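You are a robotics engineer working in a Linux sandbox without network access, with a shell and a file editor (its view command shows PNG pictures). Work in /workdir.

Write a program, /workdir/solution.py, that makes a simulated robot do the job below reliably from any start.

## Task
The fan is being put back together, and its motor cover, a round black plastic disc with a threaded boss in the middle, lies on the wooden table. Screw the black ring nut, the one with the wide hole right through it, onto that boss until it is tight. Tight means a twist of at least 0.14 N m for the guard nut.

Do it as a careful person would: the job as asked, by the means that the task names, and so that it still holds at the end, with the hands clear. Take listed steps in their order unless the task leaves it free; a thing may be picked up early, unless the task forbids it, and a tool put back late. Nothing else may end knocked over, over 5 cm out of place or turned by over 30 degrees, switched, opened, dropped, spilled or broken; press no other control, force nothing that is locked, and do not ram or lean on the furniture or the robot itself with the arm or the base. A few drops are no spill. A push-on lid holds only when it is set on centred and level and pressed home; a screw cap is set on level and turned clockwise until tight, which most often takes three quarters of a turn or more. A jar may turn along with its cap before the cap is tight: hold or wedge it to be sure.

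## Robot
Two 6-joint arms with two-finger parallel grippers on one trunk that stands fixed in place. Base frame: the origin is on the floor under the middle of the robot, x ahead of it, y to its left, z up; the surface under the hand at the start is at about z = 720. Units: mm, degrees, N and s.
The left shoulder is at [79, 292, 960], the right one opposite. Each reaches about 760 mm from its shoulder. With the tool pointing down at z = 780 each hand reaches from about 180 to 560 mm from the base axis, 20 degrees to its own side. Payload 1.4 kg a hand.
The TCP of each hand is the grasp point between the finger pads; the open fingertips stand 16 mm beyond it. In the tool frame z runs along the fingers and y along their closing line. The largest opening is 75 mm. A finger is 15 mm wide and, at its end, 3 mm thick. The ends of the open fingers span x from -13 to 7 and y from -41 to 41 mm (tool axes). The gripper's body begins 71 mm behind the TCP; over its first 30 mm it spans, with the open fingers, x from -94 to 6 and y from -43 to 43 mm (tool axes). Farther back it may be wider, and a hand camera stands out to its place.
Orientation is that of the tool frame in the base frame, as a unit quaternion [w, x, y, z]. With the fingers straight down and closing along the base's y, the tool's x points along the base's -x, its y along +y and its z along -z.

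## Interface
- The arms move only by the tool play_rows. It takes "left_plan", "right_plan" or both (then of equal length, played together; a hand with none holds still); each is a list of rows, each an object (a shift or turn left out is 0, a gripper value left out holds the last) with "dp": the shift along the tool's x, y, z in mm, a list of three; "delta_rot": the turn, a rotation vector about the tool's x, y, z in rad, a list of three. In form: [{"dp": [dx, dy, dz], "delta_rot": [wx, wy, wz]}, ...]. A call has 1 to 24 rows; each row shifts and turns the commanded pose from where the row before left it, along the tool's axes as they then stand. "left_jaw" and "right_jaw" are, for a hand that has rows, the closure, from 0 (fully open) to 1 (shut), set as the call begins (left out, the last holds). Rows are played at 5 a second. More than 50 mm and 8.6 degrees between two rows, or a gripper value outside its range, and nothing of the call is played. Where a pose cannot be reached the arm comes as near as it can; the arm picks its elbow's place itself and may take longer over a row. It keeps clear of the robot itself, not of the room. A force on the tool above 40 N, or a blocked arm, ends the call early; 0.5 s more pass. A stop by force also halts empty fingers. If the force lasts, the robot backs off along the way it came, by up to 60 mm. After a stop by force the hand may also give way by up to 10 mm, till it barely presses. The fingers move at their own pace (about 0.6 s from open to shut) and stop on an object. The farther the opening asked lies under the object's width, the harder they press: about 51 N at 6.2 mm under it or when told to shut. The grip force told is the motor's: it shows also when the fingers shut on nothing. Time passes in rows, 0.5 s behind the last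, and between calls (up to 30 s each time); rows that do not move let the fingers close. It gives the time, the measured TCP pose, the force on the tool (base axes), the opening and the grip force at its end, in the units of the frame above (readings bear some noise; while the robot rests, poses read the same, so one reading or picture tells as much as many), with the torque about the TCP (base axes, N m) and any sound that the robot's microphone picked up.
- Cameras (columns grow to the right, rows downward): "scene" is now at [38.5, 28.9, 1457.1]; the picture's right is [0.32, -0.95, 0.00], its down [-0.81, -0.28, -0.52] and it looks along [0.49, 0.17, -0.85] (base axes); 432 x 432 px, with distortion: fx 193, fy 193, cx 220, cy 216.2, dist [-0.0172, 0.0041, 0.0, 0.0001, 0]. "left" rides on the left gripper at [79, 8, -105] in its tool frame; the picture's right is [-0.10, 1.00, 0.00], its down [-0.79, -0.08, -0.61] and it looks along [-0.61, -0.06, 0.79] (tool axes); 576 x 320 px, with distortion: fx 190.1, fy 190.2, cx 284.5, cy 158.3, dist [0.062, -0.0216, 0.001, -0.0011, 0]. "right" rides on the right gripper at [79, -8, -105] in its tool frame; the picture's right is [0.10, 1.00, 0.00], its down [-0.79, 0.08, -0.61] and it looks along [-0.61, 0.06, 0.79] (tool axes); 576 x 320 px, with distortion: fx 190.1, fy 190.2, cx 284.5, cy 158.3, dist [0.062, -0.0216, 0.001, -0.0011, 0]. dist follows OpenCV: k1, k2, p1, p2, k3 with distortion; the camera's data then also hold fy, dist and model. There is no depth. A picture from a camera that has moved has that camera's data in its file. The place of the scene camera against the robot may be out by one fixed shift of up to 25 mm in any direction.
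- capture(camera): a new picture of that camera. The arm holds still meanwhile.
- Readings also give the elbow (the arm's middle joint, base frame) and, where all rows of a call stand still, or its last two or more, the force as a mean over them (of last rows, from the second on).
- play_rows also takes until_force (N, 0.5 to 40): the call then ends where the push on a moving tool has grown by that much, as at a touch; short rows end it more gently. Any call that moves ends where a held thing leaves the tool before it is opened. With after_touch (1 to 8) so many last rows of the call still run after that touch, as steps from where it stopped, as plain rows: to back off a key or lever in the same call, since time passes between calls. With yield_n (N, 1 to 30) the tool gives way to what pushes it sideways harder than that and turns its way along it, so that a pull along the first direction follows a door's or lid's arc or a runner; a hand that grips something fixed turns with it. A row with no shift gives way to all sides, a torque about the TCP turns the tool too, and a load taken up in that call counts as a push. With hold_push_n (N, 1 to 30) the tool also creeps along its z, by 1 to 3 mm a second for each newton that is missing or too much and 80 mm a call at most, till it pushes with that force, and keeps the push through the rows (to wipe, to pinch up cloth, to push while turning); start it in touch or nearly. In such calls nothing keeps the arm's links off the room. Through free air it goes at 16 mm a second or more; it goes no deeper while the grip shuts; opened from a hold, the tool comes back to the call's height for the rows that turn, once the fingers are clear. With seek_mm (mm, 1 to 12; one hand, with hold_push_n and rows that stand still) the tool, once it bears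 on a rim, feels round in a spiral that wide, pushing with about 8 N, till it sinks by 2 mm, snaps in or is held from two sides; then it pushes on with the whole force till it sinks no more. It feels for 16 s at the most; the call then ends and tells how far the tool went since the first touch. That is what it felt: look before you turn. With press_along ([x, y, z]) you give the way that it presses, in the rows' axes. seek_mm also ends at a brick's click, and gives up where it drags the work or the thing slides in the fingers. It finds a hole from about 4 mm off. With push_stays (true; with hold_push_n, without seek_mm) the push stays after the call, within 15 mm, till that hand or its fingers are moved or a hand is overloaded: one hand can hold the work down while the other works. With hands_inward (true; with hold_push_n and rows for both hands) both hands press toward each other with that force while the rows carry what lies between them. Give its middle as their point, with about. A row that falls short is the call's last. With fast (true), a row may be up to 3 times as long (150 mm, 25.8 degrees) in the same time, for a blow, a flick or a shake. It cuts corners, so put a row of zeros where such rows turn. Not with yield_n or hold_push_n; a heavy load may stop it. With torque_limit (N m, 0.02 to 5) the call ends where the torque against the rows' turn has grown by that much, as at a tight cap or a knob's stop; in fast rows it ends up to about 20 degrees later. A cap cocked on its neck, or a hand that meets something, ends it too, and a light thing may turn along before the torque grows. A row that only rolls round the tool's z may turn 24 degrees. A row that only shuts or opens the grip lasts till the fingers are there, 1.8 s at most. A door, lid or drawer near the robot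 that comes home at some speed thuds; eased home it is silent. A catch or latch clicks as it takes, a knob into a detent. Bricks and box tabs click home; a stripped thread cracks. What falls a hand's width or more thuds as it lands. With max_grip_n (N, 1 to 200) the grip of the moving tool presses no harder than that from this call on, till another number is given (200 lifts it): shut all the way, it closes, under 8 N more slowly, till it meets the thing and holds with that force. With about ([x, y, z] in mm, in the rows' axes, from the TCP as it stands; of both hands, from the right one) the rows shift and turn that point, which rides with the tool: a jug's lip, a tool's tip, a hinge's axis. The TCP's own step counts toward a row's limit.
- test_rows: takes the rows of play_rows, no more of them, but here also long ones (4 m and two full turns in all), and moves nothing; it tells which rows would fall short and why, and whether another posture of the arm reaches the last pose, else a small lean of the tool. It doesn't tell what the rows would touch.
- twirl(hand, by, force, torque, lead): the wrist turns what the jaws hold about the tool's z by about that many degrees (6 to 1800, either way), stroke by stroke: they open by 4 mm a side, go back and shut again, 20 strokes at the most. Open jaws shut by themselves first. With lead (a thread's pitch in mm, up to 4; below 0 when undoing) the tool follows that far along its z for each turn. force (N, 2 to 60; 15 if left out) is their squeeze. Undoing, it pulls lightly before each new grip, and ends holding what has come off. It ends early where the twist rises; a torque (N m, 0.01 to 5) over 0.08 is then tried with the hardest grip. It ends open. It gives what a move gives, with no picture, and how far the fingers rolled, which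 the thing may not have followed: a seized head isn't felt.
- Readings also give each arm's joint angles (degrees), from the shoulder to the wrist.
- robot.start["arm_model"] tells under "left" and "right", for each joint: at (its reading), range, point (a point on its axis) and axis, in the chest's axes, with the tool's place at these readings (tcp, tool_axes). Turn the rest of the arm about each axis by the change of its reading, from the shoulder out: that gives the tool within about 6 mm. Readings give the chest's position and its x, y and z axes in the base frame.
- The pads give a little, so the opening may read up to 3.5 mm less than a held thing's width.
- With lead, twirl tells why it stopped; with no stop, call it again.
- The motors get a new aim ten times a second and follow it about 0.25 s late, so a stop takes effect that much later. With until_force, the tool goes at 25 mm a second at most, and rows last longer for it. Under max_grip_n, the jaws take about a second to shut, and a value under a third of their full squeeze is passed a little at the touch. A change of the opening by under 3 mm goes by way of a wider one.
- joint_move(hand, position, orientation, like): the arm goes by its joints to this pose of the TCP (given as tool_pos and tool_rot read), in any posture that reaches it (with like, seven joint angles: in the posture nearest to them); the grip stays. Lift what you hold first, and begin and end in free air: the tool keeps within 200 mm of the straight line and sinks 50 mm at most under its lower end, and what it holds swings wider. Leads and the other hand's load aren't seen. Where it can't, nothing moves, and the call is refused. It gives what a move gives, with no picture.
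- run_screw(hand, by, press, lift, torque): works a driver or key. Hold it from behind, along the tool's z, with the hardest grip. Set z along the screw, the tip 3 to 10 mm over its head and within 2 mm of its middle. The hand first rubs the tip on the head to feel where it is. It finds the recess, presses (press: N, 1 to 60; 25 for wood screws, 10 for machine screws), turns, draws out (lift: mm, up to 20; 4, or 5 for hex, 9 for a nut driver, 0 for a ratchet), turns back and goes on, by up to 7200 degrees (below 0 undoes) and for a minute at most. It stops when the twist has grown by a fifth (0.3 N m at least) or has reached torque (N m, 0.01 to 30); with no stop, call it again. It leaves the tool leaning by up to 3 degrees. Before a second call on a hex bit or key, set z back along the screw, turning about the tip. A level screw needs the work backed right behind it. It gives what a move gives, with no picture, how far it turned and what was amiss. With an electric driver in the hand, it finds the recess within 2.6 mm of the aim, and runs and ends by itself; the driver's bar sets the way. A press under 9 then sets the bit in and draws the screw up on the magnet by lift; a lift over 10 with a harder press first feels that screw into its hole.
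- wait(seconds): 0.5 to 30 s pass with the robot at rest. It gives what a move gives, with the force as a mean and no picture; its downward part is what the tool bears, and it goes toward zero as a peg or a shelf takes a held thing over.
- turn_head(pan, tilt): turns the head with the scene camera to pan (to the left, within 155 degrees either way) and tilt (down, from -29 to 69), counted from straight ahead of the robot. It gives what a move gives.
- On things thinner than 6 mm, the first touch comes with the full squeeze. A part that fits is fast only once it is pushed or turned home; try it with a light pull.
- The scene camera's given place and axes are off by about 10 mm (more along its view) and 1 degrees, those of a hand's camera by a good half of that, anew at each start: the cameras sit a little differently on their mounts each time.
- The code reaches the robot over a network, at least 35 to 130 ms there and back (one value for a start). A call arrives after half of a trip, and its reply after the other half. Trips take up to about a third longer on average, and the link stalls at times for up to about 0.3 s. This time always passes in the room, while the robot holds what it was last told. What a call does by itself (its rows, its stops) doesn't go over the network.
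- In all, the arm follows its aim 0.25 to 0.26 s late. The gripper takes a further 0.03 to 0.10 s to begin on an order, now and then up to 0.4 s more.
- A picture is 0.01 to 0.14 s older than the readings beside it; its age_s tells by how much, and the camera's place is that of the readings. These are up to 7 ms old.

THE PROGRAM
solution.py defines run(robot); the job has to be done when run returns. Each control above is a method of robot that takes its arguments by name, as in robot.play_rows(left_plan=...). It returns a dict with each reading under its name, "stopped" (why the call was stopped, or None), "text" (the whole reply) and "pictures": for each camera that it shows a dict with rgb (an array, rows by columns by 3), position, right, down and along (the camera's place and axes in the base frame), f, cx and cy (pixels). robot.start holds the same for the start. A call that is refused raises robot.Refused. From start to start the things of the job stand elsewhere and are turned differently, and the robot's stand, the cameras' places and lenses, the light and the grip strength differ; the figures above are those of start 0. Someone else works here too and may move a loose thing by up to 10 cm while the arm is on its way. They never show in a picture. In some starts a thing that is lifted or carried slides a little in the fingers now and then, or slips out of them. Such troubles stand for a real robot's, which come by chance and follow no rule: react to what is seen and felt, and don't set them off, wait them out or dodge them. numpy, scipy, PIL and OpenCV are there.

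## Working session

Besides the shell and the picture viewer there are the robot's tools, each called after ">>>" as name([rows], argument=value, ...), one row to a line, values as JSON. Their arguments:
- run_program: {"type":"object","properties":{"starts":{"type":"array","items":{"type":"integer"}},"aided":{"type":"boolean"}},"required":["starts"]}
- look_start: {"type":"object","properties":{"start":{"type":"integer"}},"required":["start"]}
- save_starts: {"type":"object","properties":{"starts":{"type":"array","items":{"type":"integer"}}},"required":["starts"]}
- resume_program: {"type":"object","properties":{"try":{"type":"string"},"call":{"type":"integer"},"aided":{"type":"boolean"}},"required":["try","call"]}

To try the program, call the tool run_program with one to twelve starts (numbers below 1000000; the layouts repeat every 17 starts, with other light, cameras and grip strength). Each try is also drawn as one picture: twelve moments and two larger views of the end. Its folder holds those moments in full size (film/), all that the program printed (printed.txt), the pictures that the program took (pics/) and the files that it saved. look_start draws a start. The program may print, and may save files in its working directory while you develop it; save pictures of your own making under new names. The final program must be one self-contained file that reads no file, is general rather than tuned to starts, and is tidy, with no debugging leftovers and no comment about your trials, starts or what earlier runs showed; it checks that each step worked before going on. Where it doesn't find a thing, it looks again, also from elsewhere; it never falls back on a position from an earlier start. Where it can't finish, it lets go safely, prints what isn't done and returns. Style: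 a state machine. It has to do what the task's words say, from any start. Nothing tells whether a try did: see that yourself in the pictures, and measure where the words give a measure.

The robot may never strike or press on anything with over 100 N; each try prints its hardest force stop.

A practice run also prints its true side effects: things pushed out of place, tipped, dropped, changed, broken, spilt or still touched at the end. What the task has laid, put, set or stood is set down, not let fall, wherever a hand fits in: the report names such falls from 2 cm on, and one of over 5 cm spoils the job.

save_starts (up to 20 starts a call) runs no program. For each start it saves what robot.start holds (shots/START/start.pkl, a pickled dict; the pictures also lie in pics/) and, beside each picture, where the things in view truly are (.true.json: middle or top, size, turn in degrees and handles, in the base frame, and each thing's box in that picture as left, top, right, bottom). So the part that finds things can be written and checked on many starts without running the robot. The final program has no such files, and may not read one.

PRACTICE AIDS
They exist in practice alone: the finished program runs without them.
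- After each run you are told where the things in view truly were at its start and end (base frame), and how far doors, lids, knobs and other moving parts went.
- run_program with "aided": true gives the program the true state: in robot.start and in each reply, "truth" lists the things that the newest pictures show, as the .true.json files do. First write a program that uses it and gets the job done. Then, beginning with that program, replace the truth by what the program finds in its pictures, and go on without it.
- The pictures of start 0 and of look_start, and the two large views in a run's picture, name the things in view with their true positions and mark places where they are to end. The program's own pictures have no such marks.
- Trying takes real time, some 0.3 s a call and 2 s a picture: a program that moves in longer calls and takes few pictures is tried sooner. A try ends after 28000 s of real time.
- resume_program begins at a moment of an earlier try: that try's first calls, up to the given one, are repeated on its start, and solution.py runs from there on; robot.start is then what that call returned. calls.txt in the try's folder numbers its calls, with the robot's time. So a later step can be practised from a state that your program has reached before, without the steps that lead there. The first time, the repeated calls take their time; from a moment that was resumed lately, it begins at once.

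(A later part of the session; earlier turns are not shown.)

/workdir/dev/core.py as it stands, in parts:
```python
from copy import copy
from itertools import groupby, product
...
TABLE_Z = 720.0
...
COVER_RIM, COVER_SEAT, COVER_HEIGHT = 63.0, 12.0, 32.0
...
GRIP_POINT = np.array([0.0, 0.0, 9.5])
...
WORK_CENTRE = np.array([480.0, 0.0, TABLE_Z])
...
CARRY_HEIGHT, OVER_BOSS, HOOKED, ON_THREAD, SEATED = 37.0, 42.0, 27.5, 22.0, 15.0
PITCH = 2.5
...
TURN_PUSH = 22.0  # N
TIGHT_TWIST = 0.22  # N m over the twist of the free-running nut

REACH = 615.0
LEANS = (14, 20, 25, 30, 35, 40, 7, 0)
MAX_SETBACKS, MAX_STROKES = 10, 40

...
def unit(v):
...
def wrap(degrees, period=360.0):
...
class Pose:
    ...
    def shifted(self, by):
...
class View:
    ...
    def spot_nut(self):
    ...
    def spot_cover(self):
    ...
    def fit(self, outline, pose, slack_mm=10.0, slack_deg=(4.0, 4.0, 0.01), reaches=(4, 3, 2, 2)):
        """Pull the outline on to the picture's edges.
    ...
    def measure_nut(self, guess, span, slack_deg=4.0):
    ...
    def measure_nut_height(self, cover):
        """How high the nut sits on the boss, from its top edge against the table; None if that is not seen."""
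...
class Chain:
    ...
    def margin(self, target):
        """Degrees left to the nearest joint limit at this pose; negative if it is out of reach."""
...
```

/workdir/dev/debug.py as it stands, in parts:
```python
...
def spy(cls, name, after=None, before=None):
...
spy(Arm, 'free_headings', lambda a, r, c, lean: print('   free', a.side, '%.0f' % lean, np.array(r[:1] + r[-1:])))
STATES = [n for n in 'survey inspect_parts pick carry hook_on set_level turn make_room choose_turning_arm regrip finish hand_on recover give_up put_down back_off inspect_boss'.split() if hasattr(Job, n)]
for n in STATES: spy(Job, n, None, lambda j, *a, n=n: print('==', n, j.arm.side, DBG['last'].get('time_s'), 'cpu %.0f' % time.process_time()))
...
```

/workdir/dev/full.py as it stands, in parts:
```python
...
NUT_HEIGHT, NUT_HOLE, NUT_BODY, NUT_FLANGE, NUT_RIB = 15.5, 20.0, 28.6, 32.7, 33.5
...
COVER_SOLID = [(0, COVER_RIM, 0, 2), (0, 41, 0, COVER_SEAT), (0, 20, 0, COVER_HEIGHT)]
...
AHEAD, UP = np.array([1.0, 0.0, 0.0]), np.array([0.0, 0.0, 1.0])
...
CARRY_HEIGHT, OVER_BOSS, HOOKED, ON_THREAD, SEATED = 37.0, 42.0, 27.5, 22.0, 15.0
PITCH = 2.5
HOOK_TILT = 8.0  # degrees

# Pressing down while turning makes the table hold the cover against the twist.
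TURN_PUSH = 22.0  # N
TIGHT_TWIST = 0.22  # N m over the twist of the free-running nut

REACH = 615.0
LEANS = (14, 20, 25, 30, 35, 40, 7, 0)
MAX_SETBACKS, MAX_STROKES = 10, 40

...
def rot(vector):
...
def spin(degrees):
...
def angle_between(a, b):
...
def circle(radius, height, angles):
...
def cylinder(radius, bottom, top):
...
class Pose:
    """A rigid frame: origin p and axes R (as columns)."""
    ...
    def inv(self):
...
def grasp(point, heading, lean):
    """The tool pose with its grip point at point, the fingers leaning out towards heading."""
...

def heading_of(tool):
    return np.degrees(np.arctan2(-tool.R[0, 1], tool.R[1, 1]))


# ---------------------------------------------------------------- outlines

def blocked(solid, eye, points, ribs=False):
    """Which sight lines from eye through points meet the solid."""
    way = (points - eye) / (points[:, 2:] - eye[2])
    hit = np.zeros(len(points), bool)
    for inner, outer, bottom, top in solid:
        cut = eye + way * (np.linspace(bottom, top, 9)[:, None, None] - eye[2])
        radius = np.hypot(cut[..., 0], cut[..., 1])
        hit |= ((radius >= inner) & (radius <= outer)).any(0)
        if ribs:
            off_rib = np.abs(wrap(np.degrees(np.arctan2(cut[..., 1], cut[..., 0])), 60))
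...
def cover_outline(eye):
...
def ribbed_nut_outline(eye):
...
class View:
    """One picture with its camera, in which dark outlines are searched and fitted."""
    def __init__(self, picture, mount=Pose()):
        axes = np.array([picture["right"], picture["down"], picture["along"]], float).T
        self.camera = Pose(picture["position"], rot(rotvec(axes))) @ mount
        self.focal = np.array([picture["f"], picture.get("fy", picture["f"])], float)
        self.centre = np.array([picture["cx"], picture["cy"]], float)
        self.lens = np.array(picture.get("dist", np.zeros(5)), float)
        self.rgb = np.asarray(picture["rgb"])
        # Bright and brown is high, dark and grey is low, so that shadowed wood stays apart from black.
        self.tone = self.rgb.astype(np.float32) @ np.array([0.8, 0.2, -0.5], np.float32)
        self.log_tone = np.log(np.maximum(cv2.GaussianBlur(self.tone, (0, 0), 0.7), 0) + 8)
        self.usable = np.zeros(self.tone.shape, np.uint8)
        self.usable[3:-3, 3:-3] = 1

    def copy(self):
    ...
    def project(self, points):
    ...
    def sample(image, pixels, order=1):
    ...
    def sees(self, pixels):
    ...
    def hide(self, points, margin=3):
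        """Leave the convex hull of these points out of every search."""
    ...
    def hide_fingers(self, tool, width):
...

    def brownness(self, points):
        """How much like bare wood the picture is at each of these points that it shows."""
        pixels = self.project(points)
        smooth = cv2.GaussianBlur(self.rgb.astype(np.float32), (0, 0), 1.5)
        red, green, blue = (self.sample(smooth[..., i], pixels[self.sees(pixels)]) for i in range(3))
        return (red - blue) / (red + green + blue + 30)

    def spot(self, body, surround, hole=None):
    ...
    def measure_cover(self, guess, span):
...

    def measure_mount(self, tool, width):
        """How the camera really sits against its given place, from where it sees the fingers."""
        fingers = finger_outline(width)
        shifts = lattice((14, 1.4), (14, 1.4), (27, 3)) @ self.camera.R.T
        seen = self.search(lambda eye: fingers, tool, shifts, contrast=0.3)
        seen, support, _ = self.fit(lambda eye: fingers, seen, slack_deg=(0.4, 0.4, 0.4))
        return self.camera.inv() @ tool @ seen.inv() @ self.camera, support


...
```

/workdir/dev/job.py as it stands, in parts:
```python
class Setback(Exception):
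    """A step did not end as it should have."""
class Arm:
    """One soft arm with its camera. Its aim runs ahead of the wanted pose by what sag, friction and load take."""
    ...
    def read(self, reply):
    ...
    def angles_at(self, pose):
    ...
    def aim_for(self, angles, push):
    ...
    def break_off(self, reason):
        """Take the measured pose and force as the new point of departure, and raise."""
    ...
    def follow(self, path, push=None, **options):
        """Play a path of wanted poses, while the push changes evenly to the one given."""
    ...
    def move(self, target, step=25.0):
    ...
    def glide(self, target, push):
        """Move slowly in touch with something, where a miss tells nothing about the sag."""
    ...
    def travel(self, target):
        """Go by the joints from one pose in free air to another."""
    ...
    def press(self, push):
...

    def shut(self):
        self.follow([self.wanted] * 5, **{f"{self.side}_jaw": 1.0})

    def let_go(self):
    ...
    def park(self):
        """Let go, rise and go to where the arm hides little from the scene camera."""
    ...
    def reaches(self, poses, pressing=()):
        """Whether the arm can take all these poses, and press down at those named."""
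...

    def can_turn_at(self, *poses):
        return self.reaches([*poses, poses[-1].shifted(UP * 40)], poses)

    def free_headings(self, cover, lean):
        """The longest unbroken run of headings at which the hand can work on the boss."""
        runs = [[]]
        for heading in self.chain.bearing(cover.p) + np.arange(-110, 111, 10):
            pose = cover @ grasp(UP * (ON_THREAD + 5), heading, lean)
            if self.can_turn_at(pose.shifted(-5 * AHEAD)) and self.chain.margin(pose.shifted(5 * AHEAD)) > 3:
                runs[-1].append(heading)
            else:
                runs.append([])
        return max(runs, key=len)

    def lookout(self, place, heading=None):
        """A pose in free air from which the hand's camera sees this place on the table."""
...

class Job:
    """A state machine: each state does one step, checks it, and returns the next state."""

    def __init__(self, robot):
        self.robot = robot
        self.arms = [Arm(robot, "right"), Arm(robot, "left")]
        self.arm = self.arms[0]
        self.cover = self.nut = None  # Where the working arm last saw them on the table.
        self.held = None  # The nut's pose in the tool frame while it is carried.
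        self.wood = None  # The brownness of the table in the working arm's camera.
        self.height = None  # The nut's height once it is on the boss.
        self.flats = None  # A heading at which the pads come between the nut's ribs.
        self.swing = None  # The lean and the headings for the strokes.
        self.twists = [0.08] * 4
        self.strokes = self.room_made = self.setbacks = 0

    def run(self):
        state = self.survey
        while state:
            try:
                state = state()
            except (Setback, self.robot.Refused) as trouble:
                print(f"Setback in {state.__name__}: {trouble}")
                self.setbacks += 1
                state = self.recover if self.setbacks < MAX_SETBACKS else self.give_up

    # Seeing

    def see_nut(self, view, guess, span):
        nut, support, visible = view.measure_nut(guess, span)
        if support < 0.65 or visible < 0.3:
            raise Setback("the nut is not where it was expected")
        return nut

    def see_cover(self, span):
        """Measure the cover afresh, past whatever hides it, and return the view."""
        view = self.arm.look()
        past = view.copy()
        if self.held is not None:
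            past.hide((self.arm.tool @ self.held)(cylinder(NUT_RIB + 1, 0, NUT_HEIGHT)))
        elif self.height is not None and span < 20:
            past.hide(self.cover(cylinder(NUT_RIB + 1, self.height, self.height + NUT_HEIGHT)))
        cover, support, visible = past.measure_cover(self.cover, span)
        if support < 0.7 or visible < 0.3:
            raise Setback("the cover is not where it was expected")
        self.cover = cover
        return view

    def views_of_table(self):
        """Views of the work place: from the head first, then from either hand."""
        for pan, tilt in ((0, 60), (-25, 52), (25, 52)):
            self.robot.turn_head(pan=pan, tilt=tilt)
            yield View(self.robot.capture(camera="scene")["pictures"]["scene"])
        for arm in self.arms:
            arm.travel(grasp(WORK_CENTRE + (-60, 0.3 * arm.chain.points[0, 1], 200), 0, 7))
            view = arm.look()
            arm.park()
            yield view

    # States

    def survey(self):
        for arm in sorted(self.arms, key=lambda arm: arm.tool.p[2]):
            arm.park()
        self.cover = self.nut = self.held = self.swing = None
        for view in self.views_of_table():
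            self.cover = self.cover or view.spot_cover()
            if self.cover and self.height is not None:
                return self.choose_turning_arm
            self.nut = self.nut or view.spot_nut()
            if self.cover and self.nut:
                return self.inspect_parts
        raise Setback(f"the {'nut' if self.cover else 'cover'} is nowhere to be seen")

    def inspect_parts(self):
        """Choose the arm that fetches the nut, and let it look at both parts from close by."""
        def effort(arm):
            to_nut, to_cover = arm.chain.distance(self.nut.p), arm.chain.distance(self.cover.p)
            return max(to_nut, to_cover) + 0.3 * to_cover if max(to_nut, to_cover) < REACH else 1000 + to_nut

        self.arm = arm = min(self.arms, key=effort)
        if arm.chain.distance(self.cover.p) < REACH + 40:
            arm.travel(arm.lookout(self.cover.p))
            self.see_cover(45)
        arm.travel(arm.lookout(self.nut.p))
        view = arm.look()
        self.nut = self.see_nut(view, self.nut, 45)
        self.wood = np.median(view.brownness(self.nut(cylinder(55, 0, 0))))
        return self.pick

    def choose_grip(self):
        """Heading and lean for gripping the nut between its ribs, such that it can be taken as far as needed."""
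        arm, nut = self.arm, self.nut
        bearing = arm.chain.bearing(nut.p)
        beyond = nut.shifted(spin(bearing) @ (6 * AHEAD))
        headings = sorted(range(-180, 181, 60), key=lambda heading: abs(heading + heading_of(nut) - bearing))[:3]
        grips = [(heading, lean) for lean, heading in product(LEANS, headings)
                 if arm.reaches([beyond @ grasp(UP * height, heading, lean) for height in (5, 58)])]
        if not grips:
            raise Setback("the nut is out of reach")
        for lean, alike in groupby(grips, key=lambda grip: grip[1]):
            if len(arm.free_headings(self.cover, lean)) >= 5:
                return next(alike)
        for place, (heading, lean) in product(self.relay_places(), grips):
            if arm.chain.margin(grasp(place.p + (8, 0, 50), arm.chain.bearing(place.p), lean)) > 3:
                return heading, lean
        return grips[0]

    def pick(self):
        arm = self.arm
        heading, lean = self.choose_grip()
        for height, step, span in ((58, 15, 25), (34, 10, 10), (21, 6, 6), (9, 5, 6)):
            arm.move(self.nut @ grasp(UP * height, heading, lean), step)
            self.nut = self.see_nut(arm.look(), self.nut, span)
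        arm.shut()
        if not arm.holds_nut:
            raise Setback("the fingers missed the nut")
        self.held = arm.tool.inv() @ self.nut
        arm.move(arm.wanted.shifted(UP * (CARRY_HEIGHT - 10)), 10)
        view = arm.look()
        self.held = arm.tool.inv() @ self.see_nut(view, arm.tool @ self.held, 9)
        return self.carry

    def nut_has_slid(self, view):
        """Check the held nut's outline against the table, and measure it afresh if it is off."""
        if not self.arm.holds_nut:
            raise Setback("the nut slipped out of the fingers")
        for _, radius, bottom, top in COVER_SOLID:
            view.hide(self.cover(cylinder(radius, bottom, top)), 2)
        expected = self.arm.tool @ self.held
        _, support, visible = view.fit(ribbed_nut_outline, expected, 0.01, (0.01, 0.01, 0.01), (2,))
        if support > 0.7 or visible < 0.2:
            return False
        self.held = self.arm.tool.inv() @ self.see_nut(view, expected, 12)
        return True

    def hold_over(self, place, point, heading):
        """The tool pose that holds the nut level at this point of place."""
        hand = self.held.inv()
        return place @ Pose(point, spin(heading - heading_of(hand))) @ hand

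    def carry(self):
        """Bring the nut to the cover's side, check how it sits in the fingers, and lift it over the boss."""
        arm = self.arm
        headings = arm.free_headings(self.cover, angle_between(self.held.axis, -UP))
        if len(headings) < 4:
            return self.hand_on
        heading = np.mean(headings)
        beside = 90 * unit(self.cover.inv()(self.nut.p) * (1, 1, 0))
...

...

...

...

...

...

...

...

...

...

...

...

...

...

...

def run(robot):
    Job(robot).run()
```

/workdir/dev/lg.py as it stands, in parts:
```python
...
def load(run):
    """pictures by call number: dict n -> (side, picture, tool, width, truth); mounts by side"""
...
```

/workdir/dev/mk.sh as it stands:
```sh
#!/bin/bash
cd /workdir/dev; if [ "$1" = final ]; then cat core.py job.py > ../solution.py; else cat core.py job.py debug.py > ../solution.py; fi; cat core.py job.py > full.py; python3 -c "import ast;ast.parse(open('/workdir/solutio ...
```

```bash
cd /workdir/dev && cat > v1.py <<'E'
from lg import *
v=load('020_start63'); n=[k for k in sorted(v.out) if v.out[k][0]=='right'][0]
w0=v(n); c2t=w0.tool.inv()@w0.camera
for lean in (0,7,14,25,40):
    row=[]
    for side in range(-180,181,30):
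        w=View(v.out[n][1]); p=spin(side)@(90*AHEAD)+UP*CARRY_HEIGHT
        tool=grasp(p+UP*9,0,lean); w.camera=tool@c2t; w.hide_fingers(tool,58)
        a=w.copy(); a.hide(Pose(p)(cylinder(NUT_RIB+1,0,NUT_HEIGHT)))
        vc=a.sees(a.project(cover_outline(a.camera.p)[0])).mean()
        for _,r,b,t in COVER_SOLID: w.hide(cylinder(r,b,t),2)
        vn=w.sees(w.project(ribbed_nut_outline(w.camera.p-p)[0]+p)).mean()
        row.append('%d:%.2f/%.2f'%(side,vc,vn))
    print(lean,' '.join(row))
E
python3 v1.py; cd ..; for s in 51 52 53 57 63 65; do grep -v '^ *$' runs/020_start$s/printed.txt | awk '/== carry/{f=1} /== hook/{f=0} f&&/ cover /' | cut -c1-150; done
```

```text
0 -180:0.01/0.40 -150:0.36/0.46 -120:0.54/0.64 -90:0.70/0.83 -60:0.65/0.83 -30:0.58/0.87 0:0.50/0.87 30:0.54/0.87 60:0.63/0.87 90:0.75/0.85 120:0.56/0.72 150:0.42/0.52 180:0.01/0.40
7 -180:0.18/0.30 -150:0.49/0.40 -120:0.57/0.64 -90:0.72/0.84 -60:0.68/0.84 -30:0.51/0.88 0:0.47/0.88 30:0.51/0.88 60:0.65/0.88 90:0.79/0.86 120:0.56/0.73 150:0.54/0.50 180:0.18/0.30
14 -180:0.16/0.18 -150:0.44/0.34 -120:0.54/0.64 -90:0.74/0.84 -60:0.70/0.89 -30:0.46/0.89 0:0.46/0.89 30:0.49/0.89 60:0.63/0.89 90:0.84/0.87 120:0.59/0.76 150:0.50/0.48 180:0.16/0.18
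25 -180:0.14/0.22 -150:0.42/0.28 -120:0.58/0.69 -90:0.80/0.83 -60:0.69/0.89 -30:0.48/0.89 0:0.44/0.89 30:0.43/0.89 60:0.60/0.89 90:0.90/0.88 120:0.62/0.84 150:0.50/0.43 180:0.14/0.22
40 -180:0.70/0.33 -150:0.67/0.43 -120:0.73/0.50 -90:1.00/0.67 -60:0.59/0.67 -30:0.40/0.67 0:0.41/0.67 30:0.35/0.67 60:0.56/0.67 90:1.00/0.67 120:0.78/0.56 150:0.68/0.50 180:0.70/0.33
   #88 cover [325.7   4.5 723.3] [-0.5 -2.2] h0 s0.95 v0.60 NUT [ 88.1 -13.3  35.6] [0.3 0.6] h50 
   #90 cover [325.4   5.8 723.6] [-0.2 -1.9] h0 s0.97 v0.54 NUT [ 62.5 -14.6  42.3] [-0.4 -0.2] h49 
   #92 cover [324.2   7.4 723.7] [-0.1 -2. ] h0 s0.99 v0.70 NUT [ 1.3 -1.5 42.7] [-0.2 -0.1] h49 
   #83 cover [265.8  41.1 721.8] [1.3 0.3] h-0 s1.00 v0.53 NUT [ 88.4 -30.1  40.3] [-1.   0.4] h113 
   #85 cover [265.2  41.1 720.9] [1.5 0.3] h-0 s1.00 v0.60 NUT [ 60.8 -20.3  44.3] [-0.5 -0.5] h113 
   #87 cover [266.3  40.4 721.6] [1.  0.2] h-0 s1.00 v0.71 NUT [-0.7  1.2 41.7] [0.3 0. ] h113 
   #62 cover [555.2 136.  722.5] [-3.4  2.3] h-0 s1.00 v1.00 GRIP [  2.2  -5.  102.6] 
   #129 cover [546.2 135.  722.5] [-2.9  3.1] h-0 s0.94 v0.61 NUT [  6.4 -89.3  35.1] [-0.4 -1.1] h42 
   #131 cover [548.  135.9 724.4] [-3.   3.2] h-0 s1.00 v0.54 NUT [ -1.4 -63.2  41.3] [-0.3  0. ] h42 
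   #133 cover [551.7 139.  727.2] [-3.3  2.9] h-0 s1.00 v0.80 NUT [-3.5 -2.8 40.3] [0.6 0.3] h42 
   #73 cover [467.9  73.9 722.3] [-0.7  2.6] h-0 s1.00 v0.35 NUT [ 70.1 -58.1  38.7] [-0.3  0.3] h32 
   #75 cover [469.3  76.2 723.1] [-0.3  2.9] h-0 s1.00 v0.44 NUT [ 46.6 -44.7  43. ] [-0.5 -0.1] h32 
   #77 cover [469.8  77.2 724.1] [-0.6  3.2] h-0 s1.00 v0.68 NUT [-0.6 -1.4 41.9] [ 0.1 -0.2] h31 
   #82 cover [298.6  96.6 720.5] [1.8 0.6] h-0 s1.00 v0.53 NUT [ 78.9 -51.   37.7] [-0.7  1. ] h104 
   #84 cover [300.1  96.9 720.9] [1.5 0.5] h-0 s1.00 v0.58 NUT [ 53.1 -32.   41.6] [ 0.2 -0.3] h104 
   #86 cover [301.5  98.4 720.2] [1.4 0.6] h-0 s1.00 v0.71 NUT [-0.6 -1.3 42.4] [0.1 0.3] h103 
   #75 cover [318.2  97.3 719.7] [-3.3  1.9] h-0 s0.98 v0.53 NUT [ 73.9 -53.5  40.4] [ 0.6 -0.2] h-34 
   #77 cover [318.3  97.1 720.8] [-3.2  1.4] h-0 s0.98 v0.48 NUT [ 52.3 -34.7  40.3] [-0.4  0.4] h-33 
   #79 cover [317.8  98.  724.2] [-3.   1.3] h-0 s1.00 v0.57 NUT [-0.7 -2.1 39. ] [-0.2  0.3] h-33 
```

```bash
cd /workdir/dev && cp job.py job_v2.py && cp core.py core_v2.py && cat > c1.py <<'E'
from lg import *
st=pickle.load(open('/workdir/shots/0/start.pkl','rb'))
class R: start=st
a=Arm(R,'right')
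for p,h,l in (((267,42),110,14),((330,-100),40,14),((400,0),40,14),((566,-71),20,20),((600,-106),20,30),((330,-250),0,0)):
    P=grasp(np.r_[p,730],h,l); q=a.angles_at(P); print(p,a.aim_for(q,-UP*10)(GRIP_POINT)-P(GRIP_POINT))
E
python3 c1.py; cd ..; grep -v '^ *$' runs/020_start53/printed.txt | awk '/== hand_on/{f=1} /== inspect/{f=0} f' | cut -c1-170
```

```text
(267, 42) [-12.24 -20.21 -22.02]
(330, -100) [-17.29 -12.82 -15.55]
(400, 0) [-20.19 -17.82 -28.75]
(566, -71) [-31.41 -14.06 -44.89]
(600, -106) [-40.11 -14.44 -51.34]
(330, -250) [ -7.97  -2.51 -10.4 ]
== hand_on right 27.6 cpu 4
== put_down right 27.6 cpu 4
   #46 mv r 30.1 [554.    2.9 770.7] hd 5 e [-0.7  0.8  2.5] [0.3 0.  0. ] F [-6.5, -4.8, 2.0] Tz 0.01 w 59.0
   #48 mv r 32.3 [556.3  -0.1 732.6] hd 5 e [ 1.5 -1.   1.3] [ 0.3 -0.2 -0.2] F [-6.3, -3.7, 3.3] Tz -0.02 w 59.0
   #49 mv r 33.9 [554.9  -0.1 731.7] hd 5 e [-1.3 -0.1 -0.9] [0.1 0.5 0. ] F [-1.3, -0.9, 7.5] Tz -0.03 w 59.0
== survey right 33.9 cpu 4
   #50 mv r 35.5 [556.3  -0.2 733.1] hd 5 e [ 1.4 -0.1  1.4] [ 0.  -0.2 -0.1] F [-3.4, -1.5, 1.0] Tz -0.01 w 59.0
   #51 mv r 37.2 [556.2  -0.2 733. ] hd 5 e [ 1.3 -0.1  1.3] [ 0.  -0.2 -0.1] F [0.3, 1.2, 0.5] Tz 0.0 w 74.8
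   #52 mv r 38.8 [555.6  -2.6 766.5] hd 5 e [-0.5 -2.3 -6.5] [-0.4  0.7 -0.3] F [2.8, 2.7, -2.6] Tz 0.02 w 74.8
   #54 mv r 40.2 [552.1   0.5 825.5] hd 6 e [-0.1  0.8  0.5] [-0.  -0.3  0.3] F [3.7, 3.2, -1.1] Tz 0.02 w 74.8
   #56 mv r 43.8 [ 301.8 -300.6  949.2] hd -0 e [ 2.  -0.6 -0.8] [-0.2  0.1 -0.2] F [3.9, -0.1, 1.8] Tz -0.02 w 74.8
   spot [552. 135. 720.]
   spot [555. -18. 720.]
```

```bash
cd /workdir/dev && python3 - <<'E'
import re
c=open('core.py').read(); j=open('job.py').read()
def sub(s,a,b):
    assert s.count(a)==1,(s.count(a),a)
    return s.replace(a,b)
c='''"""Screw the fan's ring nut on to the threaded boss of the motor cover until it is tight.

The head camera finds both parts roughly. The arms are soft and their readings are off, so every fine
move is made relative to the parts' outlines as the working hand's camera sees them. Lengths are in mm,
headings and leans in degrees.
"""
'''+c
c=sub(c,'''PITCH = 2.5
HOOK_TILT = 8.0  # degrees
''','''PITCH = 2.5
HOOK_TILT = 8.0

# How the nut can lie on or against the cover, from screwed down, over hanging on the boss and leaning
# on the boss or the seat, to flat beside it: distance and height of its underside's middle, outward tilt.
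RESTS = np.array([(0, SEATED, 0), (0, ON_THREAD, 0), (0.5, 25, 12), (2.5, 26, 28), (10, 27, 32), (27, 22, 38),
                  (34, 22, 36), (50, 7.5, 15), (62, 6.5, 13), (76, 2, 4), (94, 0, 0), (110, 0, 0)])
''')
c=sub(c,"MAX_SETBACKS, MAX_STROKES = 10, 40","MAX_SETBACKS, MAX_STEPS = 10, 150")
c=sub(c,'''def heading_of(tool):
    return np.degrees(np.arctan2(-tool.R[0, 1], tool.R[1, 1]))
''','''def heading_of(tool):
    return np.degrees(np.arctan2(-tool.R[0, 1], tool.R[1, 1]))


def lean_of(tool):
    return np.degrees(np.arctan2(-tool.R[2, 0], -tool.R[2, 2]))


def resting_poses():
    """Every pose, in the cover's frame, in which the nut may lie on or against the cover."""
    rests = np.vstack([np.linspace(a, b, 6, endpoint=False) for a, b in zip(RESTS, RESTS[1:])])
    turns = [Pose(R=spin(angle)) for angle in range(0, 360, 3)]
    return [turn @ Pose((distance, 0, height), rot([0, np.radians(tilt), 0]))
            for distance, height, tilt in rests for turn in turns]
''')
c=sub(c,'''    def brownness(self, points):
        """How much like bare wood the picture is at each of these points that it shows."""
        pixels = self.project(points)
        smooth = cv2.GaussianBlur(self.rgb.astype(np.float32), (0, 0), 1.5)
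        red, green, blue = (self.sample(smooth[..., i], pixels[self.sees(pixels)]) for i in range(3))
        return (red - blue) / (red + green + blue + 30)
''','''    def hide_cover(self, cover):
        for _, radius, bottom, top in COVER_SOLID:
            self.hide(cover(cylinder(radius, bottom, top)), 2)

    def brownness(self, points):
        """How much like bare wood the picture is at each of these points that it shows."""
        pixels = self.project(points)
        return self.sample(self.brown, pixels[self.sees(pixels)])
''')
c=sub(c,'''        self.rgb = np.asarray(picture["rgb"])
        # Bright and brown is high, dark and grey is low, so that shadowed wood stays apart from black.
        self.tone = self.rgb.astype(np.float32) @ np.array([0.8, 0.2, -0.5], np.float32)
''','''        self.rgb = np.asarray(picture["rgb"])
        smooth = cv2.GaussianBlur(self.rgb.astype(np.float32), (0, 0), 1.5)
        self.brown = (smooth[..., 0] - smooth[..., 2]) / (smooth.sum(-1) + 30)
        # Bright and brown is high, dark and grey is low, so that shadowed wood stays apart from black.
        self.tone = self.rgb.astype(np.float32) @ np.array([0.8, 0.2, -0.5], np.float32)
''')
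c=sub(c,'''    def measure_mount(self, tool, width):''','''    def rate_rests(self, cover, rests):
        """How well a nut in each of these poses on the cover explains what stands out against the table."""
        def shell(grown):
            angles = np.radians(np.arange(0, 360, 10))
            points = np.vstack([circle(NUT_FLANGE + grown, 1, angles),
                                circle(NUT_BODY + 0.7 * grown, NUT_HEIGHT + 0.7 * grown, angles)])
            return self.project(cover([rest(points) for rest in rests]))

        self.hide_cover(cover)
        inner, outer = shell(-2), shell(2.5)
        step = self.sample(self.log_tone, outer) - self.sample(self.log_tone, inner)
        bare = self.sample(self.brown, inner) > 0.6 * np.median(self.brownness(cover(cylinder(80, 0, 0))))
        return (self.sees(inner) * np.where(bare, -1, np.tanh(2 * np.maximum(step, 0)))).sum(1)

    def measure_mount(self, tool, width):''')
open('core.py','w').write(c)
E
cat core.py job.py > full.py; cat > d3.py <<'E'
from lg import *
import time
R=resting_poses()
for s in (68,84,71,72,73,77,78,79,76,80,81,83):
    v=load('021_start%d'%s); ns=[n for n in sorted(v.out) if v.out[n][0]!='scene'][-3:]
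    T=v(ns[0]).truth; S=[]; sups=[]; t0=time.time()
    for n in ns:
        w=v(n); c,sup,vis=w.measure_cover(Pose(np.array(T['motor cover']['centre'])-UP*16),45); S.append(w.rate_rests(c,R)); sups.append(sup)
    tr=np.array(T['guard nut']['centre'])-np.array(T['motor cover']['centre'])+UP*16
    sc=sum(S); k=sc.argmax(); c=R[k]
    print(s,tr,T['guard nut']['tilt'],c(UP*7.75),'tilt %.0f'%angle_between(c.axis,UP),'err %.1f'%np.linalg.norm(c(UP*7.75)-tr),'sc %.1f'%sc[k],np.array(S)[:,k],np.array(sups),'%.1fs'%(time.time()-t0))
print(lean_of(grasp(UP,40,25)),lean_of(grasp(UP,140,-25)))
E
python3 d3.py
```

```text
68 [ 2.  5. 33.] 28 [ 2.2   5.73 32.84] tilt 28 err 0.8 sc 32.7 [ 9.9   6.81 15.97] [0.89 0.89 0.88] 0.8s
84 [ 5.  3. 33.] 28 [ 4.77  3.86 32.84] tilt 28 err 0.9 sc 62.0 [19.66 22.95 19.36] [0.91 0.89 0.8 ] 0.8s
71 [ 6.  9. 35.] 31 [ 4.6   9.02 33.21] tilt 30 err 2.3 sc 34.3 [16.23  0.47 17.57] [0.87 0.48 0.88] 0.8s
72 [ 0. 14. 34.] 31 [ 0.   11.45 33.33] tilt 31 err 2.6 sc 70.3 [26.12 31.36 12.8 ] [0.9  0.9  0.88] 0.8s
73 [13. -1. 34.] 33 [12.76 -0.67 33.45] tilt 31 err 0.7 sc 70.7 [36.16 13.77 20.72] [0.85 0.85 0.8 ] 0.9s
77 [32.  3. 28.] 38 [28.67  3.01 29.02] tilt 37 err 3.5 sc 45.0 [ 9.83 27.58  7.61] [0.85 0.88 0.81] 0.8s
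78 [ 29. -24.  28.] 36 [ 25.66 -25.66  28.22] tilt 37 err 3.7 sc 19.2 [19.23  0.    0.  ] [0.75 0.79 0.98] 0.8s
79 [ 46. -25.  15.] 15 [ 45.04 -26.    14.99] tilt 15 err 1.4 sc 55.4 [27.92 20.97  6.48] [0.95 0.78 0.8 ] 0.8s
76 [ 38. -41.  15.] 15 [ 37.42 -41.56  14.68] tilt 14 err 0.9 sc 46.0 [28.18 17.77  0.04] [0.84 0.75 0.93] 0.9s
80 [ 53. -29.  15.] 14 [ 50.18 -32.59  14.36] tilt 14 err 4.6 sc 81.7 [27.68 22.48 31.56] [0.81 0.88 0.89] 0.8s
81 [ 48. -43.  14.] 13 [ 46.58 -46.58  13.34] tilt 12 err 3.9 sc 56.8 [26.81 27.86  2.14] [0.9  0.76 0.78] 0.8s
83 [ 73. -23.  10.] 4 [ 71.46 -27.43   9.73] tilt 4 err 4.7 sc 36.4 [30.16  6.22  0.  ] [0.83 0.92 1.  ] 1.0s
25.0 -25.0
```

```bash
cd /workdir/dev && python3 - <<'E'
j=open('job.py').read()
def sub(s,a,b):
    assert s.count(a)==1,(s.count(a),a)
    return s.replace(a,b)
j=sub(j,'''    def shut(self):''','''    def lower(self):
        """Sink until what the hand holds rests on something."""
        while self.tool.p[2] < self.wanted.p[2] + 10 and self.wanted(GRIP_POINT)[2] > TABLE_Z - 10:
            self.glide(self.wanted.shifted(-6 * UP), np.zeros(3))
        self.press(-6 * UP)

    def shut(self):''')
j=sub(j,'''    def can_turn_at(self, *poses):
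        return self.reaches([*poses, poses[-1].shifted(UP * 40)], poses)

''','')
j=sub(j,'''            if self.can_turn_at(pose.shifted(-5 * AHEAD)) and self.chain.margin(pose.shifted(5 * AHEAD)) > 3:
''','''            near, far = pose.shifted(-5 * AHEAD), pose.shifted(5 * AHEAD)
            if self.chain.margin(far) > 3 and self.reaches([near, near.shifted(UP * 40)], pressing=[near]):
''')
j=j[:j.index('class Job:')]+'''class Job:
    """A state machine: each state does one step, checks it, and returns the next state."""

    def __init__(self, robot):
        self.robot = robot
        self.arms = [Arm(robot, "right"), Arm(robot, "left")]
        self.arm = self.arms[0]
        self.fell_short = None  # The arm that last could not take the nut to the boss.
        self.cover = self.nut = None  # Where the working arm last saw them lying.
        self.held = None  # The nut's pose in the tool frame while it is carried.
        self.rest = None  # The nut's pose in the cover's frame while it is on the cover.
        self.threaded = False
        self.wood = None  # The brownness of the table in the working arm's camera.
        self.lean = self.headings = None  # How the hand can work on the boss.
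        self.planned_at = None  # Where the cover lay when these were chosen for the longest strokes.
        self.flats = 0.0  # A heading at which the pads come between the nut's ribs.
        self.twists = [0.08] * 4
        self.room_made = self.setbacks = 0

    def run(self):
        state = self.survey
        for _ in range(MAX_STEPS):
            try:
                state = state()
            except (Setback, self.robot.Refused) as trouble:
                print(f"Setback in {state.__name__}: {trouble}")
                self.setbacks += 1
                state = self.recover
            if state is None:
                return
            if self.setbacks >= MAX_SETBACKS:
                break
        self.give_up()

    # Seeing

    def see_nut(self, view, guess, span):
        nut, support, visible = view.measure_nut(guess, span)
        if support < 0.65 or visible < 0.3:
            raise Setback("the nut is not where it was expected")
        return nut

    def see_cover(self, span):
        """Measure the cover afresh, past the nut, and return the view."""
        view = self.arm.look()
        past = view.copy()
        if self.held:
            past.hide((self.arm.tool @ self.held)(cylinder(NUT_RIB + 1, 0, NUT_HEIGHT)))
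        elif self.rest and span < 20:
            past.hide((self.cover @ self.rest)(cylinder(NUT_RIB + 1, 0, NUT_HEIGHT)))
        cover, support, visible = past.measure_cover(self.cover, span)
        if support < 0.7 or visible < 0.25:
            raise Setback("the cover is not where it was expected")
        self.cover = cover
        return view

    def views_of_table(self):
        """Views of the work place: from the head first, then from either hand."""
        for pan, tilt in ((0, 60), (-25, 52), (25, 52)):
            self.robot.turn_head(pan=pan, tilt=tilt)
            yield View(self.robot.capture(camera="scene")["pictures"]["scene"])
        for arm in self.arms:
            arm.travel(grasp(WORK_CENTRE + (-60, 0.3 * arm.chain.points[0, 1], 200), 0, 7))
            view = arm.look()
            arm.park()
            yield view

    def nut_has_slid(self, view):
        """Check the held nut's outline against the table, and measure it afresh if it is off."""
        if not self.arm.holds_nut:
            raise Setback("the nut slipped out of the fingers")
        view.hide_cover(self.cover)
        expected = self.arm.tool @ self.held
        _, support, visible = view.fit(ribbed_nut_outline, expected, 0.01, (0.01, 0.01, 0.01), (2,))
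        if support > 0.7 or visible < 0.2:
            return False
        self.held = self.arm.tool.inv() @ self.see_nut(view, expected, 12)
        return True

    # Places and poses

    def nut_on_cover(self):
        """The held nut's place in the cover's frame."""
        return (self.cover.inv() @ self.arm.tool @ self.held).p

    def hold_over(self, place, point, heading):
        """The tool pose that holds the nut level at this point of place."""
        hand = self.held.inv()
        return place @ Pose(point, spin(heading - heading_of(hand))) @ hand

    def spare_places(self):
        """Places to put the nut down: on its way to the cover, then round the cover."""
        way = (self.nut.p - self.cover.p) * (1, 1, 0)
        offsets = [unit(way) * gap for gap in np.arange(np.linalg.norm(way), 125, -15)]
        offsets += [spin(angle) @ unit(way) * 135 for angle in range(0, 360, 40)]
        return [Pose(self.cover.p + offset) for offset in offsets]

    def relay_places(self):
        """Places where the nut can wait for the arm nearest to the cover, the easiest first."""
        taker = min(self.arms, key=lambda arm: arm.chain.distance(self.cover.p))

        def effort(place):
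            stretch = max(abs(arm.chain.distance(place.p) - EASY_REACH) for arm in (self.arm, taker))
            return stretch + 0.3 * np.linalg.norm(place.p - self.nut.p)

        return sorted(self.spare_places(), key=effort)

    def choose_grip(self):
        """Heading and lean for gripping the nut between its ribs, such that it can be taken as far as needed."""
        arm, nut = self.arm, self.nut
        bearing = arm.chain.bearing(nut.p)
        beyond = nut.shifted(spin(bearing) @ (6 * AHEAD))
        headings = sorted(range(-180, 181, 60), key=lambda heading: abs(heading + heading_of(nut) - bearing))[:3]
        grips = [(heading, lean) for lean, heading in product(LEANS, headings)
                 if arm.reaches([beyond @ grasp(UP * height, heading, lean) for height in (5, 58)])]
        if not grips:
            raise Setback("the nut is out of reach")
        for lean, alike in groupby(grips, key=lambda grip: grip[1]):
            if len(arm.free_headings(self.cover, lean)) >= 5:
                return next(alike)
        for place, (heading, lean) in product(self.relay_places(), grips):
            if arm.chain.margin(grasp(place.p + (8, 0, 50), arm.chain.bearing(place.p), lean)) > 3:
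                return heading, lean
        return grips[0]

    # States: fetching the nut

    def survey(self):
        for arm in sorted(self.arms, key=lambda arm: arm.tool.p[2]):
            arm.park()
        self.cover = self.nut = self.held = self.planned_at = None
        if not self.threaded:
            self.rest = None
        for view in self.views_of_table():
            self.cover = self.cover or view.spot_cover()
            if self.cover and self.threaded:
                return self.choose_turning_arm
            self.nut = self.nut or view.spot_nut()
            if self.cover and self.nut:
                return self.inspect_parts
        if not self.cover:
            raise Setback("the cover is nowhere to be seen")
        return self.search_cover

    def inspect_parts(self):
        """Choose the arm that fetches the nut, and let it look at both parts from close by."""
        def effort(arm):
            to_nut, to_cover = arm.chain.distance(self.nut.p), arm.chain.distance(self.cover.p)
            if max(to_nut, to_cover) > REACH:
                return 2000 + to_nut
            return max(to_nut, to_cover) + 0.3 * to_cover + 500 * (arm is self.fell_short)

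        self.arm = arm = min(self.arms, key=effort)
        if arm.chain.distance(self.cover.p) < REACH + 40:
            arm.travel(arm.lookout(self.cover.p))
            self.see_cover(45)
        arm.travel(arm.lookout(self.nut.p))
        view = arm.look()
        self.nut = self.see_nut(view, self.nut, 45)
        self.wood = np.median(view.brownness(self.nut(cylinder(55, 0, 0))))
        return self.pick

    def pick(self):
        arm = self.arm
        heading, lean = self.choose_grip()
        for height, step, span in ((58, 15, 25), (34, 10, 10), (21, 6, 6), (9, 5, 6)):
            arm.move(self.nut @ grasp(UP * height, heading, lean), step)
            self.nut = self.see_nut(arm.look(), self.nut, span)
        arm.shut()
        if not arm.holds_nut:
            raise Setback("the fingers missed the nut")
        self.held = arm.tool.inv() @ self.nut
        arm.move(arm.wanted.shifted(UP * (CARRY_HEIGHT - 10)), 10)
        view = arm.look()
        self.held = arm.tool.inv() @ self.see_nut(view, arm.tool @ self.held, 9)
        return self.carry

    def carry(self):
        """Bring the nut to the cover's side, check how it sits in the fingers, and lift it over the boss."""
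        arm = self.arm
        self.lean = lean_of(self.held.inv())
        self.headings = arm.free_headings(self.cover, self.lean) if -10 < self.lean < max(LEANS) + 4 else []
        if len(self.headings) < 4:
            return self.hand_on
        heading = np.mean(self.headings)
        # From these sides the camera sees most of both outlines.
        sides = [spin(heading + angle) @ (90 * AHEAD) for angle in (-120, -90, -60, 60, 90, 120)]
        sides = [side for side in sorted(sides, key=lambda side: -side @ self.nut_on_cover())
                 if arm.reaches([self.hold_over(self.cover, side + UP * CARRY_HEIGHT, heading)])]
        if not sides:
            return self.hand_on
        arm.move(self.hold_over(self.cover, sides[0] + UP * CARRY_HEIGHT, heading))
        self.nut_has_slid(self.see_cover(25))
        for share in (0.7, 0):
            arm.move(self.hold_over(self.cover, share * sides[0] + UP * OVER_BOSS, heading), 15)
            if self.nut_has_slid(self.see_cover(12)):
                return self.carry
        return self.hook_on

    def hand_on(self):
        """The boss is out of reach with this grip: put the nut down nearer to it, to be fetched again."""
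        self.fell_short = self.arm
        return self.put_down(self.relay_places())

    def put_down(self, places):
        """Set the held nut on the first of these places where the table is bare."""
        arm = self.arm
        lean = np.clip(lean_of(self.held.inv()), min(LEANS), max(LEANS))
        for place in places:
            over, down = (grasp(place.p + UP * (height + NUT_HEIGHT / 2), arm.chain.bearing(place.p), lean)
                          for height in (CARRY_HEIGHT, -15))
            if not arm.reaches([over, down]):
                continue
            arm.move(over)
            view = arm.look()
            view.hide((arm.tool @ self.held)(cylinder(NUT_RIB + 3, -3, NUT_HEIGHT)))
            ground = view.brownness(place(np.vstack([cylinder(radius, 0, 0) for radius in (15, 35, 55)])))
            if np.mean(ground > 0.6 * self.wood) > 0.9:
                arm.lower()
                self.held = None
                return self.survey
        raise Setback("there is no free place to put the nut down")

    # States: setting the nut on

    def hook_on(self):
        """Tip the nut, lower its low side past the boss, and draw it home with a turning rub."""
        arm = self.arm
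        heading = heading_of(self.cover.inv() @ arm.tool)

        def tipped(side, height, offset, turn):
            low = spin(heading + side) @ AHEAD
            place = Pose(UP * height + low * offset, rot(np.cross(UP, low) * np.radians(HOOK_TILT)))
            return self.hold_over(self.cover @ place, np.zeros(3), heading + turn)

        sides = [side for side in (0, 90, 180, 270)
                 if arm.reaches([tipped(side, height, 0, turn) for height, turn in product((40, 24), (-10, 10))])]
        if not sides:
            return self.hand_on
        side = sides[self.setbacks % len(sides)]
        for height in (40, 37):
            arm.move(tipped(side, height, 3, -10), 3)
            self.see_cover(12)
        arm.glide(tipped(side, 31, 3, -10), -self.cover.axis)
        self.see_cover(20)
        rubs = [(4, 10), (7, -10), (10, 10), (13, -10)]
        while self.nut_on_cover()[2] > HOOKED:
            if not rubs:
                raise Setback("the nut does not go over the boss")
            draw, turn = rubs.pop(0)
            arm.glide(tipped(side, 29, -draw, turn), -2 * self.cover.axis)
            self.see_cover(20)
        return self.set_level

    def set_level(self):
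        """Level the nut and lower it on to the start of the thread."""
        arm = self.arm
        heading = heading_of(self.cover.inv() @ arm.tool)
        for turn, push in ((0, 5), (-8, 8), (0, 10)):
            arm.glide(self.hold_over(self.cover, UP * ON_THREAD, heading + turn), -push * self.cover.axis)
            self.see_cover(20)
            if self.nut_on_cover()[2] < ON_THREAD + 2.5 and arm.holds_nut:
                self.held, self.rest, self.threaded = None, Pose(UP * ON_THREAD), True
                return self.turn
        raise Setback("the nut does not sink to the thread")

    # States: screwing

    def turn(self):
        """One stroke: press the nut down and turn it clockwise till the wrist runs out or the twist rises."""
        arm, cover, height = self.arm, self.cover, self.rest.p[2]
        hand, push = cover.inv() @ arm.tool, -TURN_PUSH * cover.axis
        room = arm.heading(arm.tool) - self.headings[0]
        turned, tight = 0, False
        arm.press(push)
        while turned < room and not tight:
            rise = max(self.twists[-2:]) - np.median(self.twists)
            step = min(np.interp(rise, (0.05, 0.1, 0.2, 0.3), (15, 5, 2, 0.5)), room - turned + 0.1)
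            if height < SEATED + 1:
                step = min(step, 2 + turned)
            angles = turned + step * np.array([1, 2, 3]) / 3
            arm.follow([cover @ Pose(-UP * PITCH * angle / 360, spin(-angle)) @ hand for angle in angles], push)
            if not arm.holds_nut:
                raise Setback("the fingers lost the nut")
            turned += step
            self.flats = heading_of(arm.tool) + (30 if arm.width > 2 * NUT_FLANGE else 0)
            self.twists.append(arm.torque @ cover.axis)
            tight = min(self.twists[-2:]) - np.median(self.twists) > TIGHT_TWIST
        arm.press(np.zeros(3))
        seen = self.see_cover(15).measure_nut_height(self.cover)
        height = seen or max(height - PITCH * turned / 360, SEATED)
        self.rest = Pose(UP * height)
        if height > ON_THREAD + 3 or (tight and height > SEATED + 1.5):
            self.threaded = False
            raise Setback("the nut does not run down the thread")
        if tight:
            return self.finish
        if self.planned_at is None or np.linalg.norm(self.cover.p - self.planned_at) > 8:
            return self.choose_turning_arm
        return self.regrip

    def lift_off(self):
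        self.arm.let_go()
        self.arm.move(self.arm.wanted.shifted(self.cover.axis * 30), 10)

    def choose_turning_arm(self):
        """Choose the arm and lean with the longest strokes, and bring that hand over the boss."""
        best = (None, None, [])
        for lean, arm in product(LEANS, sorted(self.arms, key=lambda arm: arm is not self.arm)):
            # An upright hand cannot see how high the nut sits, so it is the last choice.
            if len(best[2]) >= (13 if lean > 10 else 8):
                break
            headings = arm.free_headings(self.cover, lean)
            if len(headings) > len(best[2]):
                best = (arm, lean, headings)
        arm, self.lean, self.headings = best
        if len(self.headings) < 8 and self.arm.holds_nut and self.room_made < 30:
            return self.make_room
        if len(self.headings) < 4:
            raise Setback("no hand has room to turn the nut")
        if self.arm.holds_nut and arm is self.arm:
            self.lift_off()
        else:
            self.arm.park()
            self.arm = arm
            arm.travel(arm.lookout(self.cover.p, np.mean(self.headings)))
            self.see_cover(45)
            self.headings = arm.free_headings(self.cover, self.lean)
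        self.planned_at = self.cover.p
        return self.regrip if len(self.headings) >= 4 else self.choose_turning_arm

    def make_room(self):
        """Slide the cover a little, by its nut, towards the middle of the work place."""
        self.room_made += 15
        shift = self.cover.R @ (15 * unit((WORK_CENTRE - self.cover.p) * (1, 1, 0)))
        self.arm.move(self.arm.wanted.shifted(shift), 4)
        self.cover = self.cover.shifted(shift)
        self.see_cover(15)
        return self.choose_turning_arm

    def grip_on_cover(self, heading, lean):
        """Come down on the nut where it is on the cover, guided by the cover's outline, and grip it."""
        arm, middle = self.arm, self.rest(UP * NUT_HEIGHT / 2)
        for above, step, look in ((30, 20, True), (19, 5, False), (10, 5, True), (1, 5, False)):
            arm.move(self.cover @ grasp(middle + UP * above, heading, lean), step)
            if look:
                self.see_cover(15)
        arm.shut()
        if not arm.holds_nut:
            self.threaded = False
            raise Setback("the fingers missed the nut on the cover")
        self.see_cover(10)

    def regrip(self):
        """Let go, swing back over the nut and take it again between its ribs."""
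        if self.arm.holds_nut:
            self.lift_off()
        first, last = self.headings[0], self.headings[-1] + 2
        heading = last - (last - self.flats) % 60
        self.grip_on_cover(heading if heading > first + 20 else last, self.lean)
        return self.turn

    def finish(self):
        self.lift_off()
        self.arm.park()
        print("Done: the nut is screwed down tight on the cover.")

    # States: after a setback

    def recover(self):
        """Get the hand empty without dropping or dragging anything, and start afresh."""
        if not (self.held and self.arm.holds_nut):
            return self.survey
        place = self.nut_on_cover()
        if np.linalg.norm(place[:2]) > COVER_RIM or place[2] > COVER_HEIGHT + 3:
            return self.put_down(self.spare_places())
        return self.back_away if place[2] > HOOKED else self.survey

    def back_away(self):
        """Lift the nut off the cover for a new try, or set it back if the cover comes along."""
        arm = self.arm
        arm.press(np.zeros(3))
        arm.glide(arm.wanted.shifted(UP * (OVER_BOSS + 2 - self.nut_on_cover()[2])), np.zeros(3))
        self.see_cover(20)
        if self.nut_on_cover()[2] > COVER_HEIGHT + 3:
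            return self.carry
        arm.lower()
        self.held = None
        return self.survey

    def search_cover(self):
        """The nut is not on the bare table: look across the cover, from low down, for its outline."""
        choices = [(arm, arm.free_headings(self.cover, LOW_LEAN)) for arm in self.arms]
        self.arm, headings = max(choices, key=lambda choice: len(choice[1]))
        if not headings:
            raise Setback("no hand can look across the cover")
        arm, middle = self.arm, np.mean(headings)
        arm.travel(arm.lookout(self.cover.p, middle))
        self.wood = np.median(self.see_cover(45).brownness(self.cover(cylinder(80, 0, 0))))
        rests = resting_poses()
        ratings = np.zeros(len(rests))
        for heading in np.linspace(headings[0], headings[-1], 4):
            pose = self.cover @ grasp(UP * (COVER_HEIGHT + NUT_RIB), heading, LOW_LEAN)
            if arm.reaches([pose]):
                arm.move(pose)
                with suppress(Setback):
                    ratings += self.see_cover(20).rate_rests(self.cover, rests)
        if ratings.max() < 10:
            raise Setback("the nut is nowhere to be seen")
        self.rest = rests[ratings.argmax()]
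        self.threaded = np.linalg.norm(self.rest.p[:2]) < 0.3
        return self.choose_turning_arm if self.threaded else self.pick_off_cover

    def pick_off_cover(self):
        """Grip the tilted nut across its slope, as nearly along its axis as the arm allows."""
        arm, rest = self.arm, self.rest
        grips = product(heading_of(rest) + np.array([0, 180, 30, -30, 150, -150]), LEANS)

        def skew(grip):
            hand = rest.inv() @ grasp(rest.p, *grip)
            return abs(lean_of(hand) - LEANS[0]) + 4 * abs(wrap(grip[0] - heading_of(rest), 180))

        for grip in sorted(grips, key=skew):
            down, over = (self.cover @ grasp(rest.p + UP * height, *grip) for height in (0, 70 - rest.p[2]))
            if arm.reaches([down, over]):
                arm.move(over)
                self.grip_on_cover(*grip)
                self.nut, self.rest = self.cover @ rest, None
                self.held = arm.tool.inv() @ self.nut
                return self.back_away
        raise Setback("the nut cannot be gripped where it lies")

    def give_up(self):
        """Set down what is held, clear the hands away, and tell what is left to do."""
        if self.held and self.arm.holds_nut:
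            with suppress(Setback, self.robot.Refused):
                self.arm.lower()
        for arm in self.arms:
            with suppress(Setback, self.robot.Refused):
                arm.park()
        print("Not done: the nut is", "on the boss, but not tight." if self.threaded else "not screwed on the boss.")


def run(robot):
    Job(robot).run()
'''
open('job.py','w').write(j)
c=open('core.py').read()
c=sub(c,"from copy import copy","from contextlib import suppress\nfrom copy import copy")
c=sub(c,"REACH = 615.0\n","REACH, EASY_REACH = 615.0, 450.0\n")
c=sub(c,"LEANS = (14, 20, 25, 30, 35, 40, 7, 0)\n","LEANS = (14, 20, 25, 30, 35, 40, 7, 0)  # In order of preference.\nLOW_LEAN = 30\n")
open('core.py','w').write(c)
d=open('debug.py').read()
d=sub(d,"back_off inspect_boss","back_away search_cover pick_off_cover")
d=sub(d,"def run(robot):","""spy(Job, 'search_cover', lambda j, r: print('   rest', j.rest(UP * 7.75), 'tilt %.0f' % angle_between(j.rest.axis, UP), tr()))
spy(View, 'rate_rests', lambda v, r, *a: print('   rated %.1f' % r.max()))
def run(robot):""")
open('debug.py','w').write(d)
E
cat > fault.py <<'E'

# ================= FAULTS
import os, re
START = int(re.findall(r'\d+', os.getcwd())[-1])
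def once(name, fn):
    f = getattr(Job, name); done = []
    def g(self, *a):
        if not done:
            done.append(1); print('FAULT at', name, FAULTS[START][1:]); fn(self)
        return f(self, *a)
    g.__name__ = name; setattr(Job, name, g)
def drop(d, az):
    def fn(self):
        arm = self.arm; heading = heading_of(self.cover.inv() @ arm.tool)
        if d is not None:
            for _ in range(2): arm.move(self.hold_over(self.cover, spin(heading + az) @ AHEAD * d + UP * 41, heading), 10)
        arm.follow([arm.wanted] * 4, **{arm.side + '_jaw': 0.0})
        arm.break_off('injected drop')
    return fn
def slide(dx, dz, ry):
    def fn(self):
        self.held = Pose((dx, 0, dz)) @ Pose(GRIP_POINT, rot([0, np.radians(ry), 0])) @ Pose(-GRIP_POINT) @ self.held
    return fn
def moved(what, dx, dy):
    def fn(self): setattr(self, what, getattr(self, what).shifted((dx, dy, 0)))
    return fn
def forget():
    def fn(self):
        self.threaded = False; raise Setback('injected forget')
    return fn
def quit_():
    def fn(self):
        self.setbacks = 50; raise Setback('injected quit')
    return fn
def install():
    if START in FAULTS:
        name, kind, *args = FAULTS[START]; once(name, globals()[kind](*args))
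    if SHORT:
        f = Job.regrip; n = []
        def g(self):
            n.append(1)
            if len(n) > SHORT: self.arm.park(); print('short end'); return None
            return f(self)
        g.__name__ = 'regrip'; Job.regrip = g
E
cat > f_a.py <<'E'
SHORT = 1
FAULTS = {1: ('hook_on', 'drop', 4, 0), 2: ('hook_on', 'drop', 8, 0), 6: ('hook_on', 'drop', 28, -90), 14: ('hook_on', 'drop', 30, 180),
          12: ('hook_on', 'drop', 48, -90), 3: ('hook_on', 'drop', 80, -90), 4: ('set_level', 'drop', None, 0), 5: ('carry', 'drop', None, 0),
          7: ('choose_turning_arm', 'forget'), 8: ('hook_on', 'drop', 12, 180), 9: ('hook_on', 'drop', 100, 90), 10: ('hook_on', 'quit_')}
install()
E
./mk.sh && cat fault.py f_a.py >> ../solution.py
```

```text
(no output)
```

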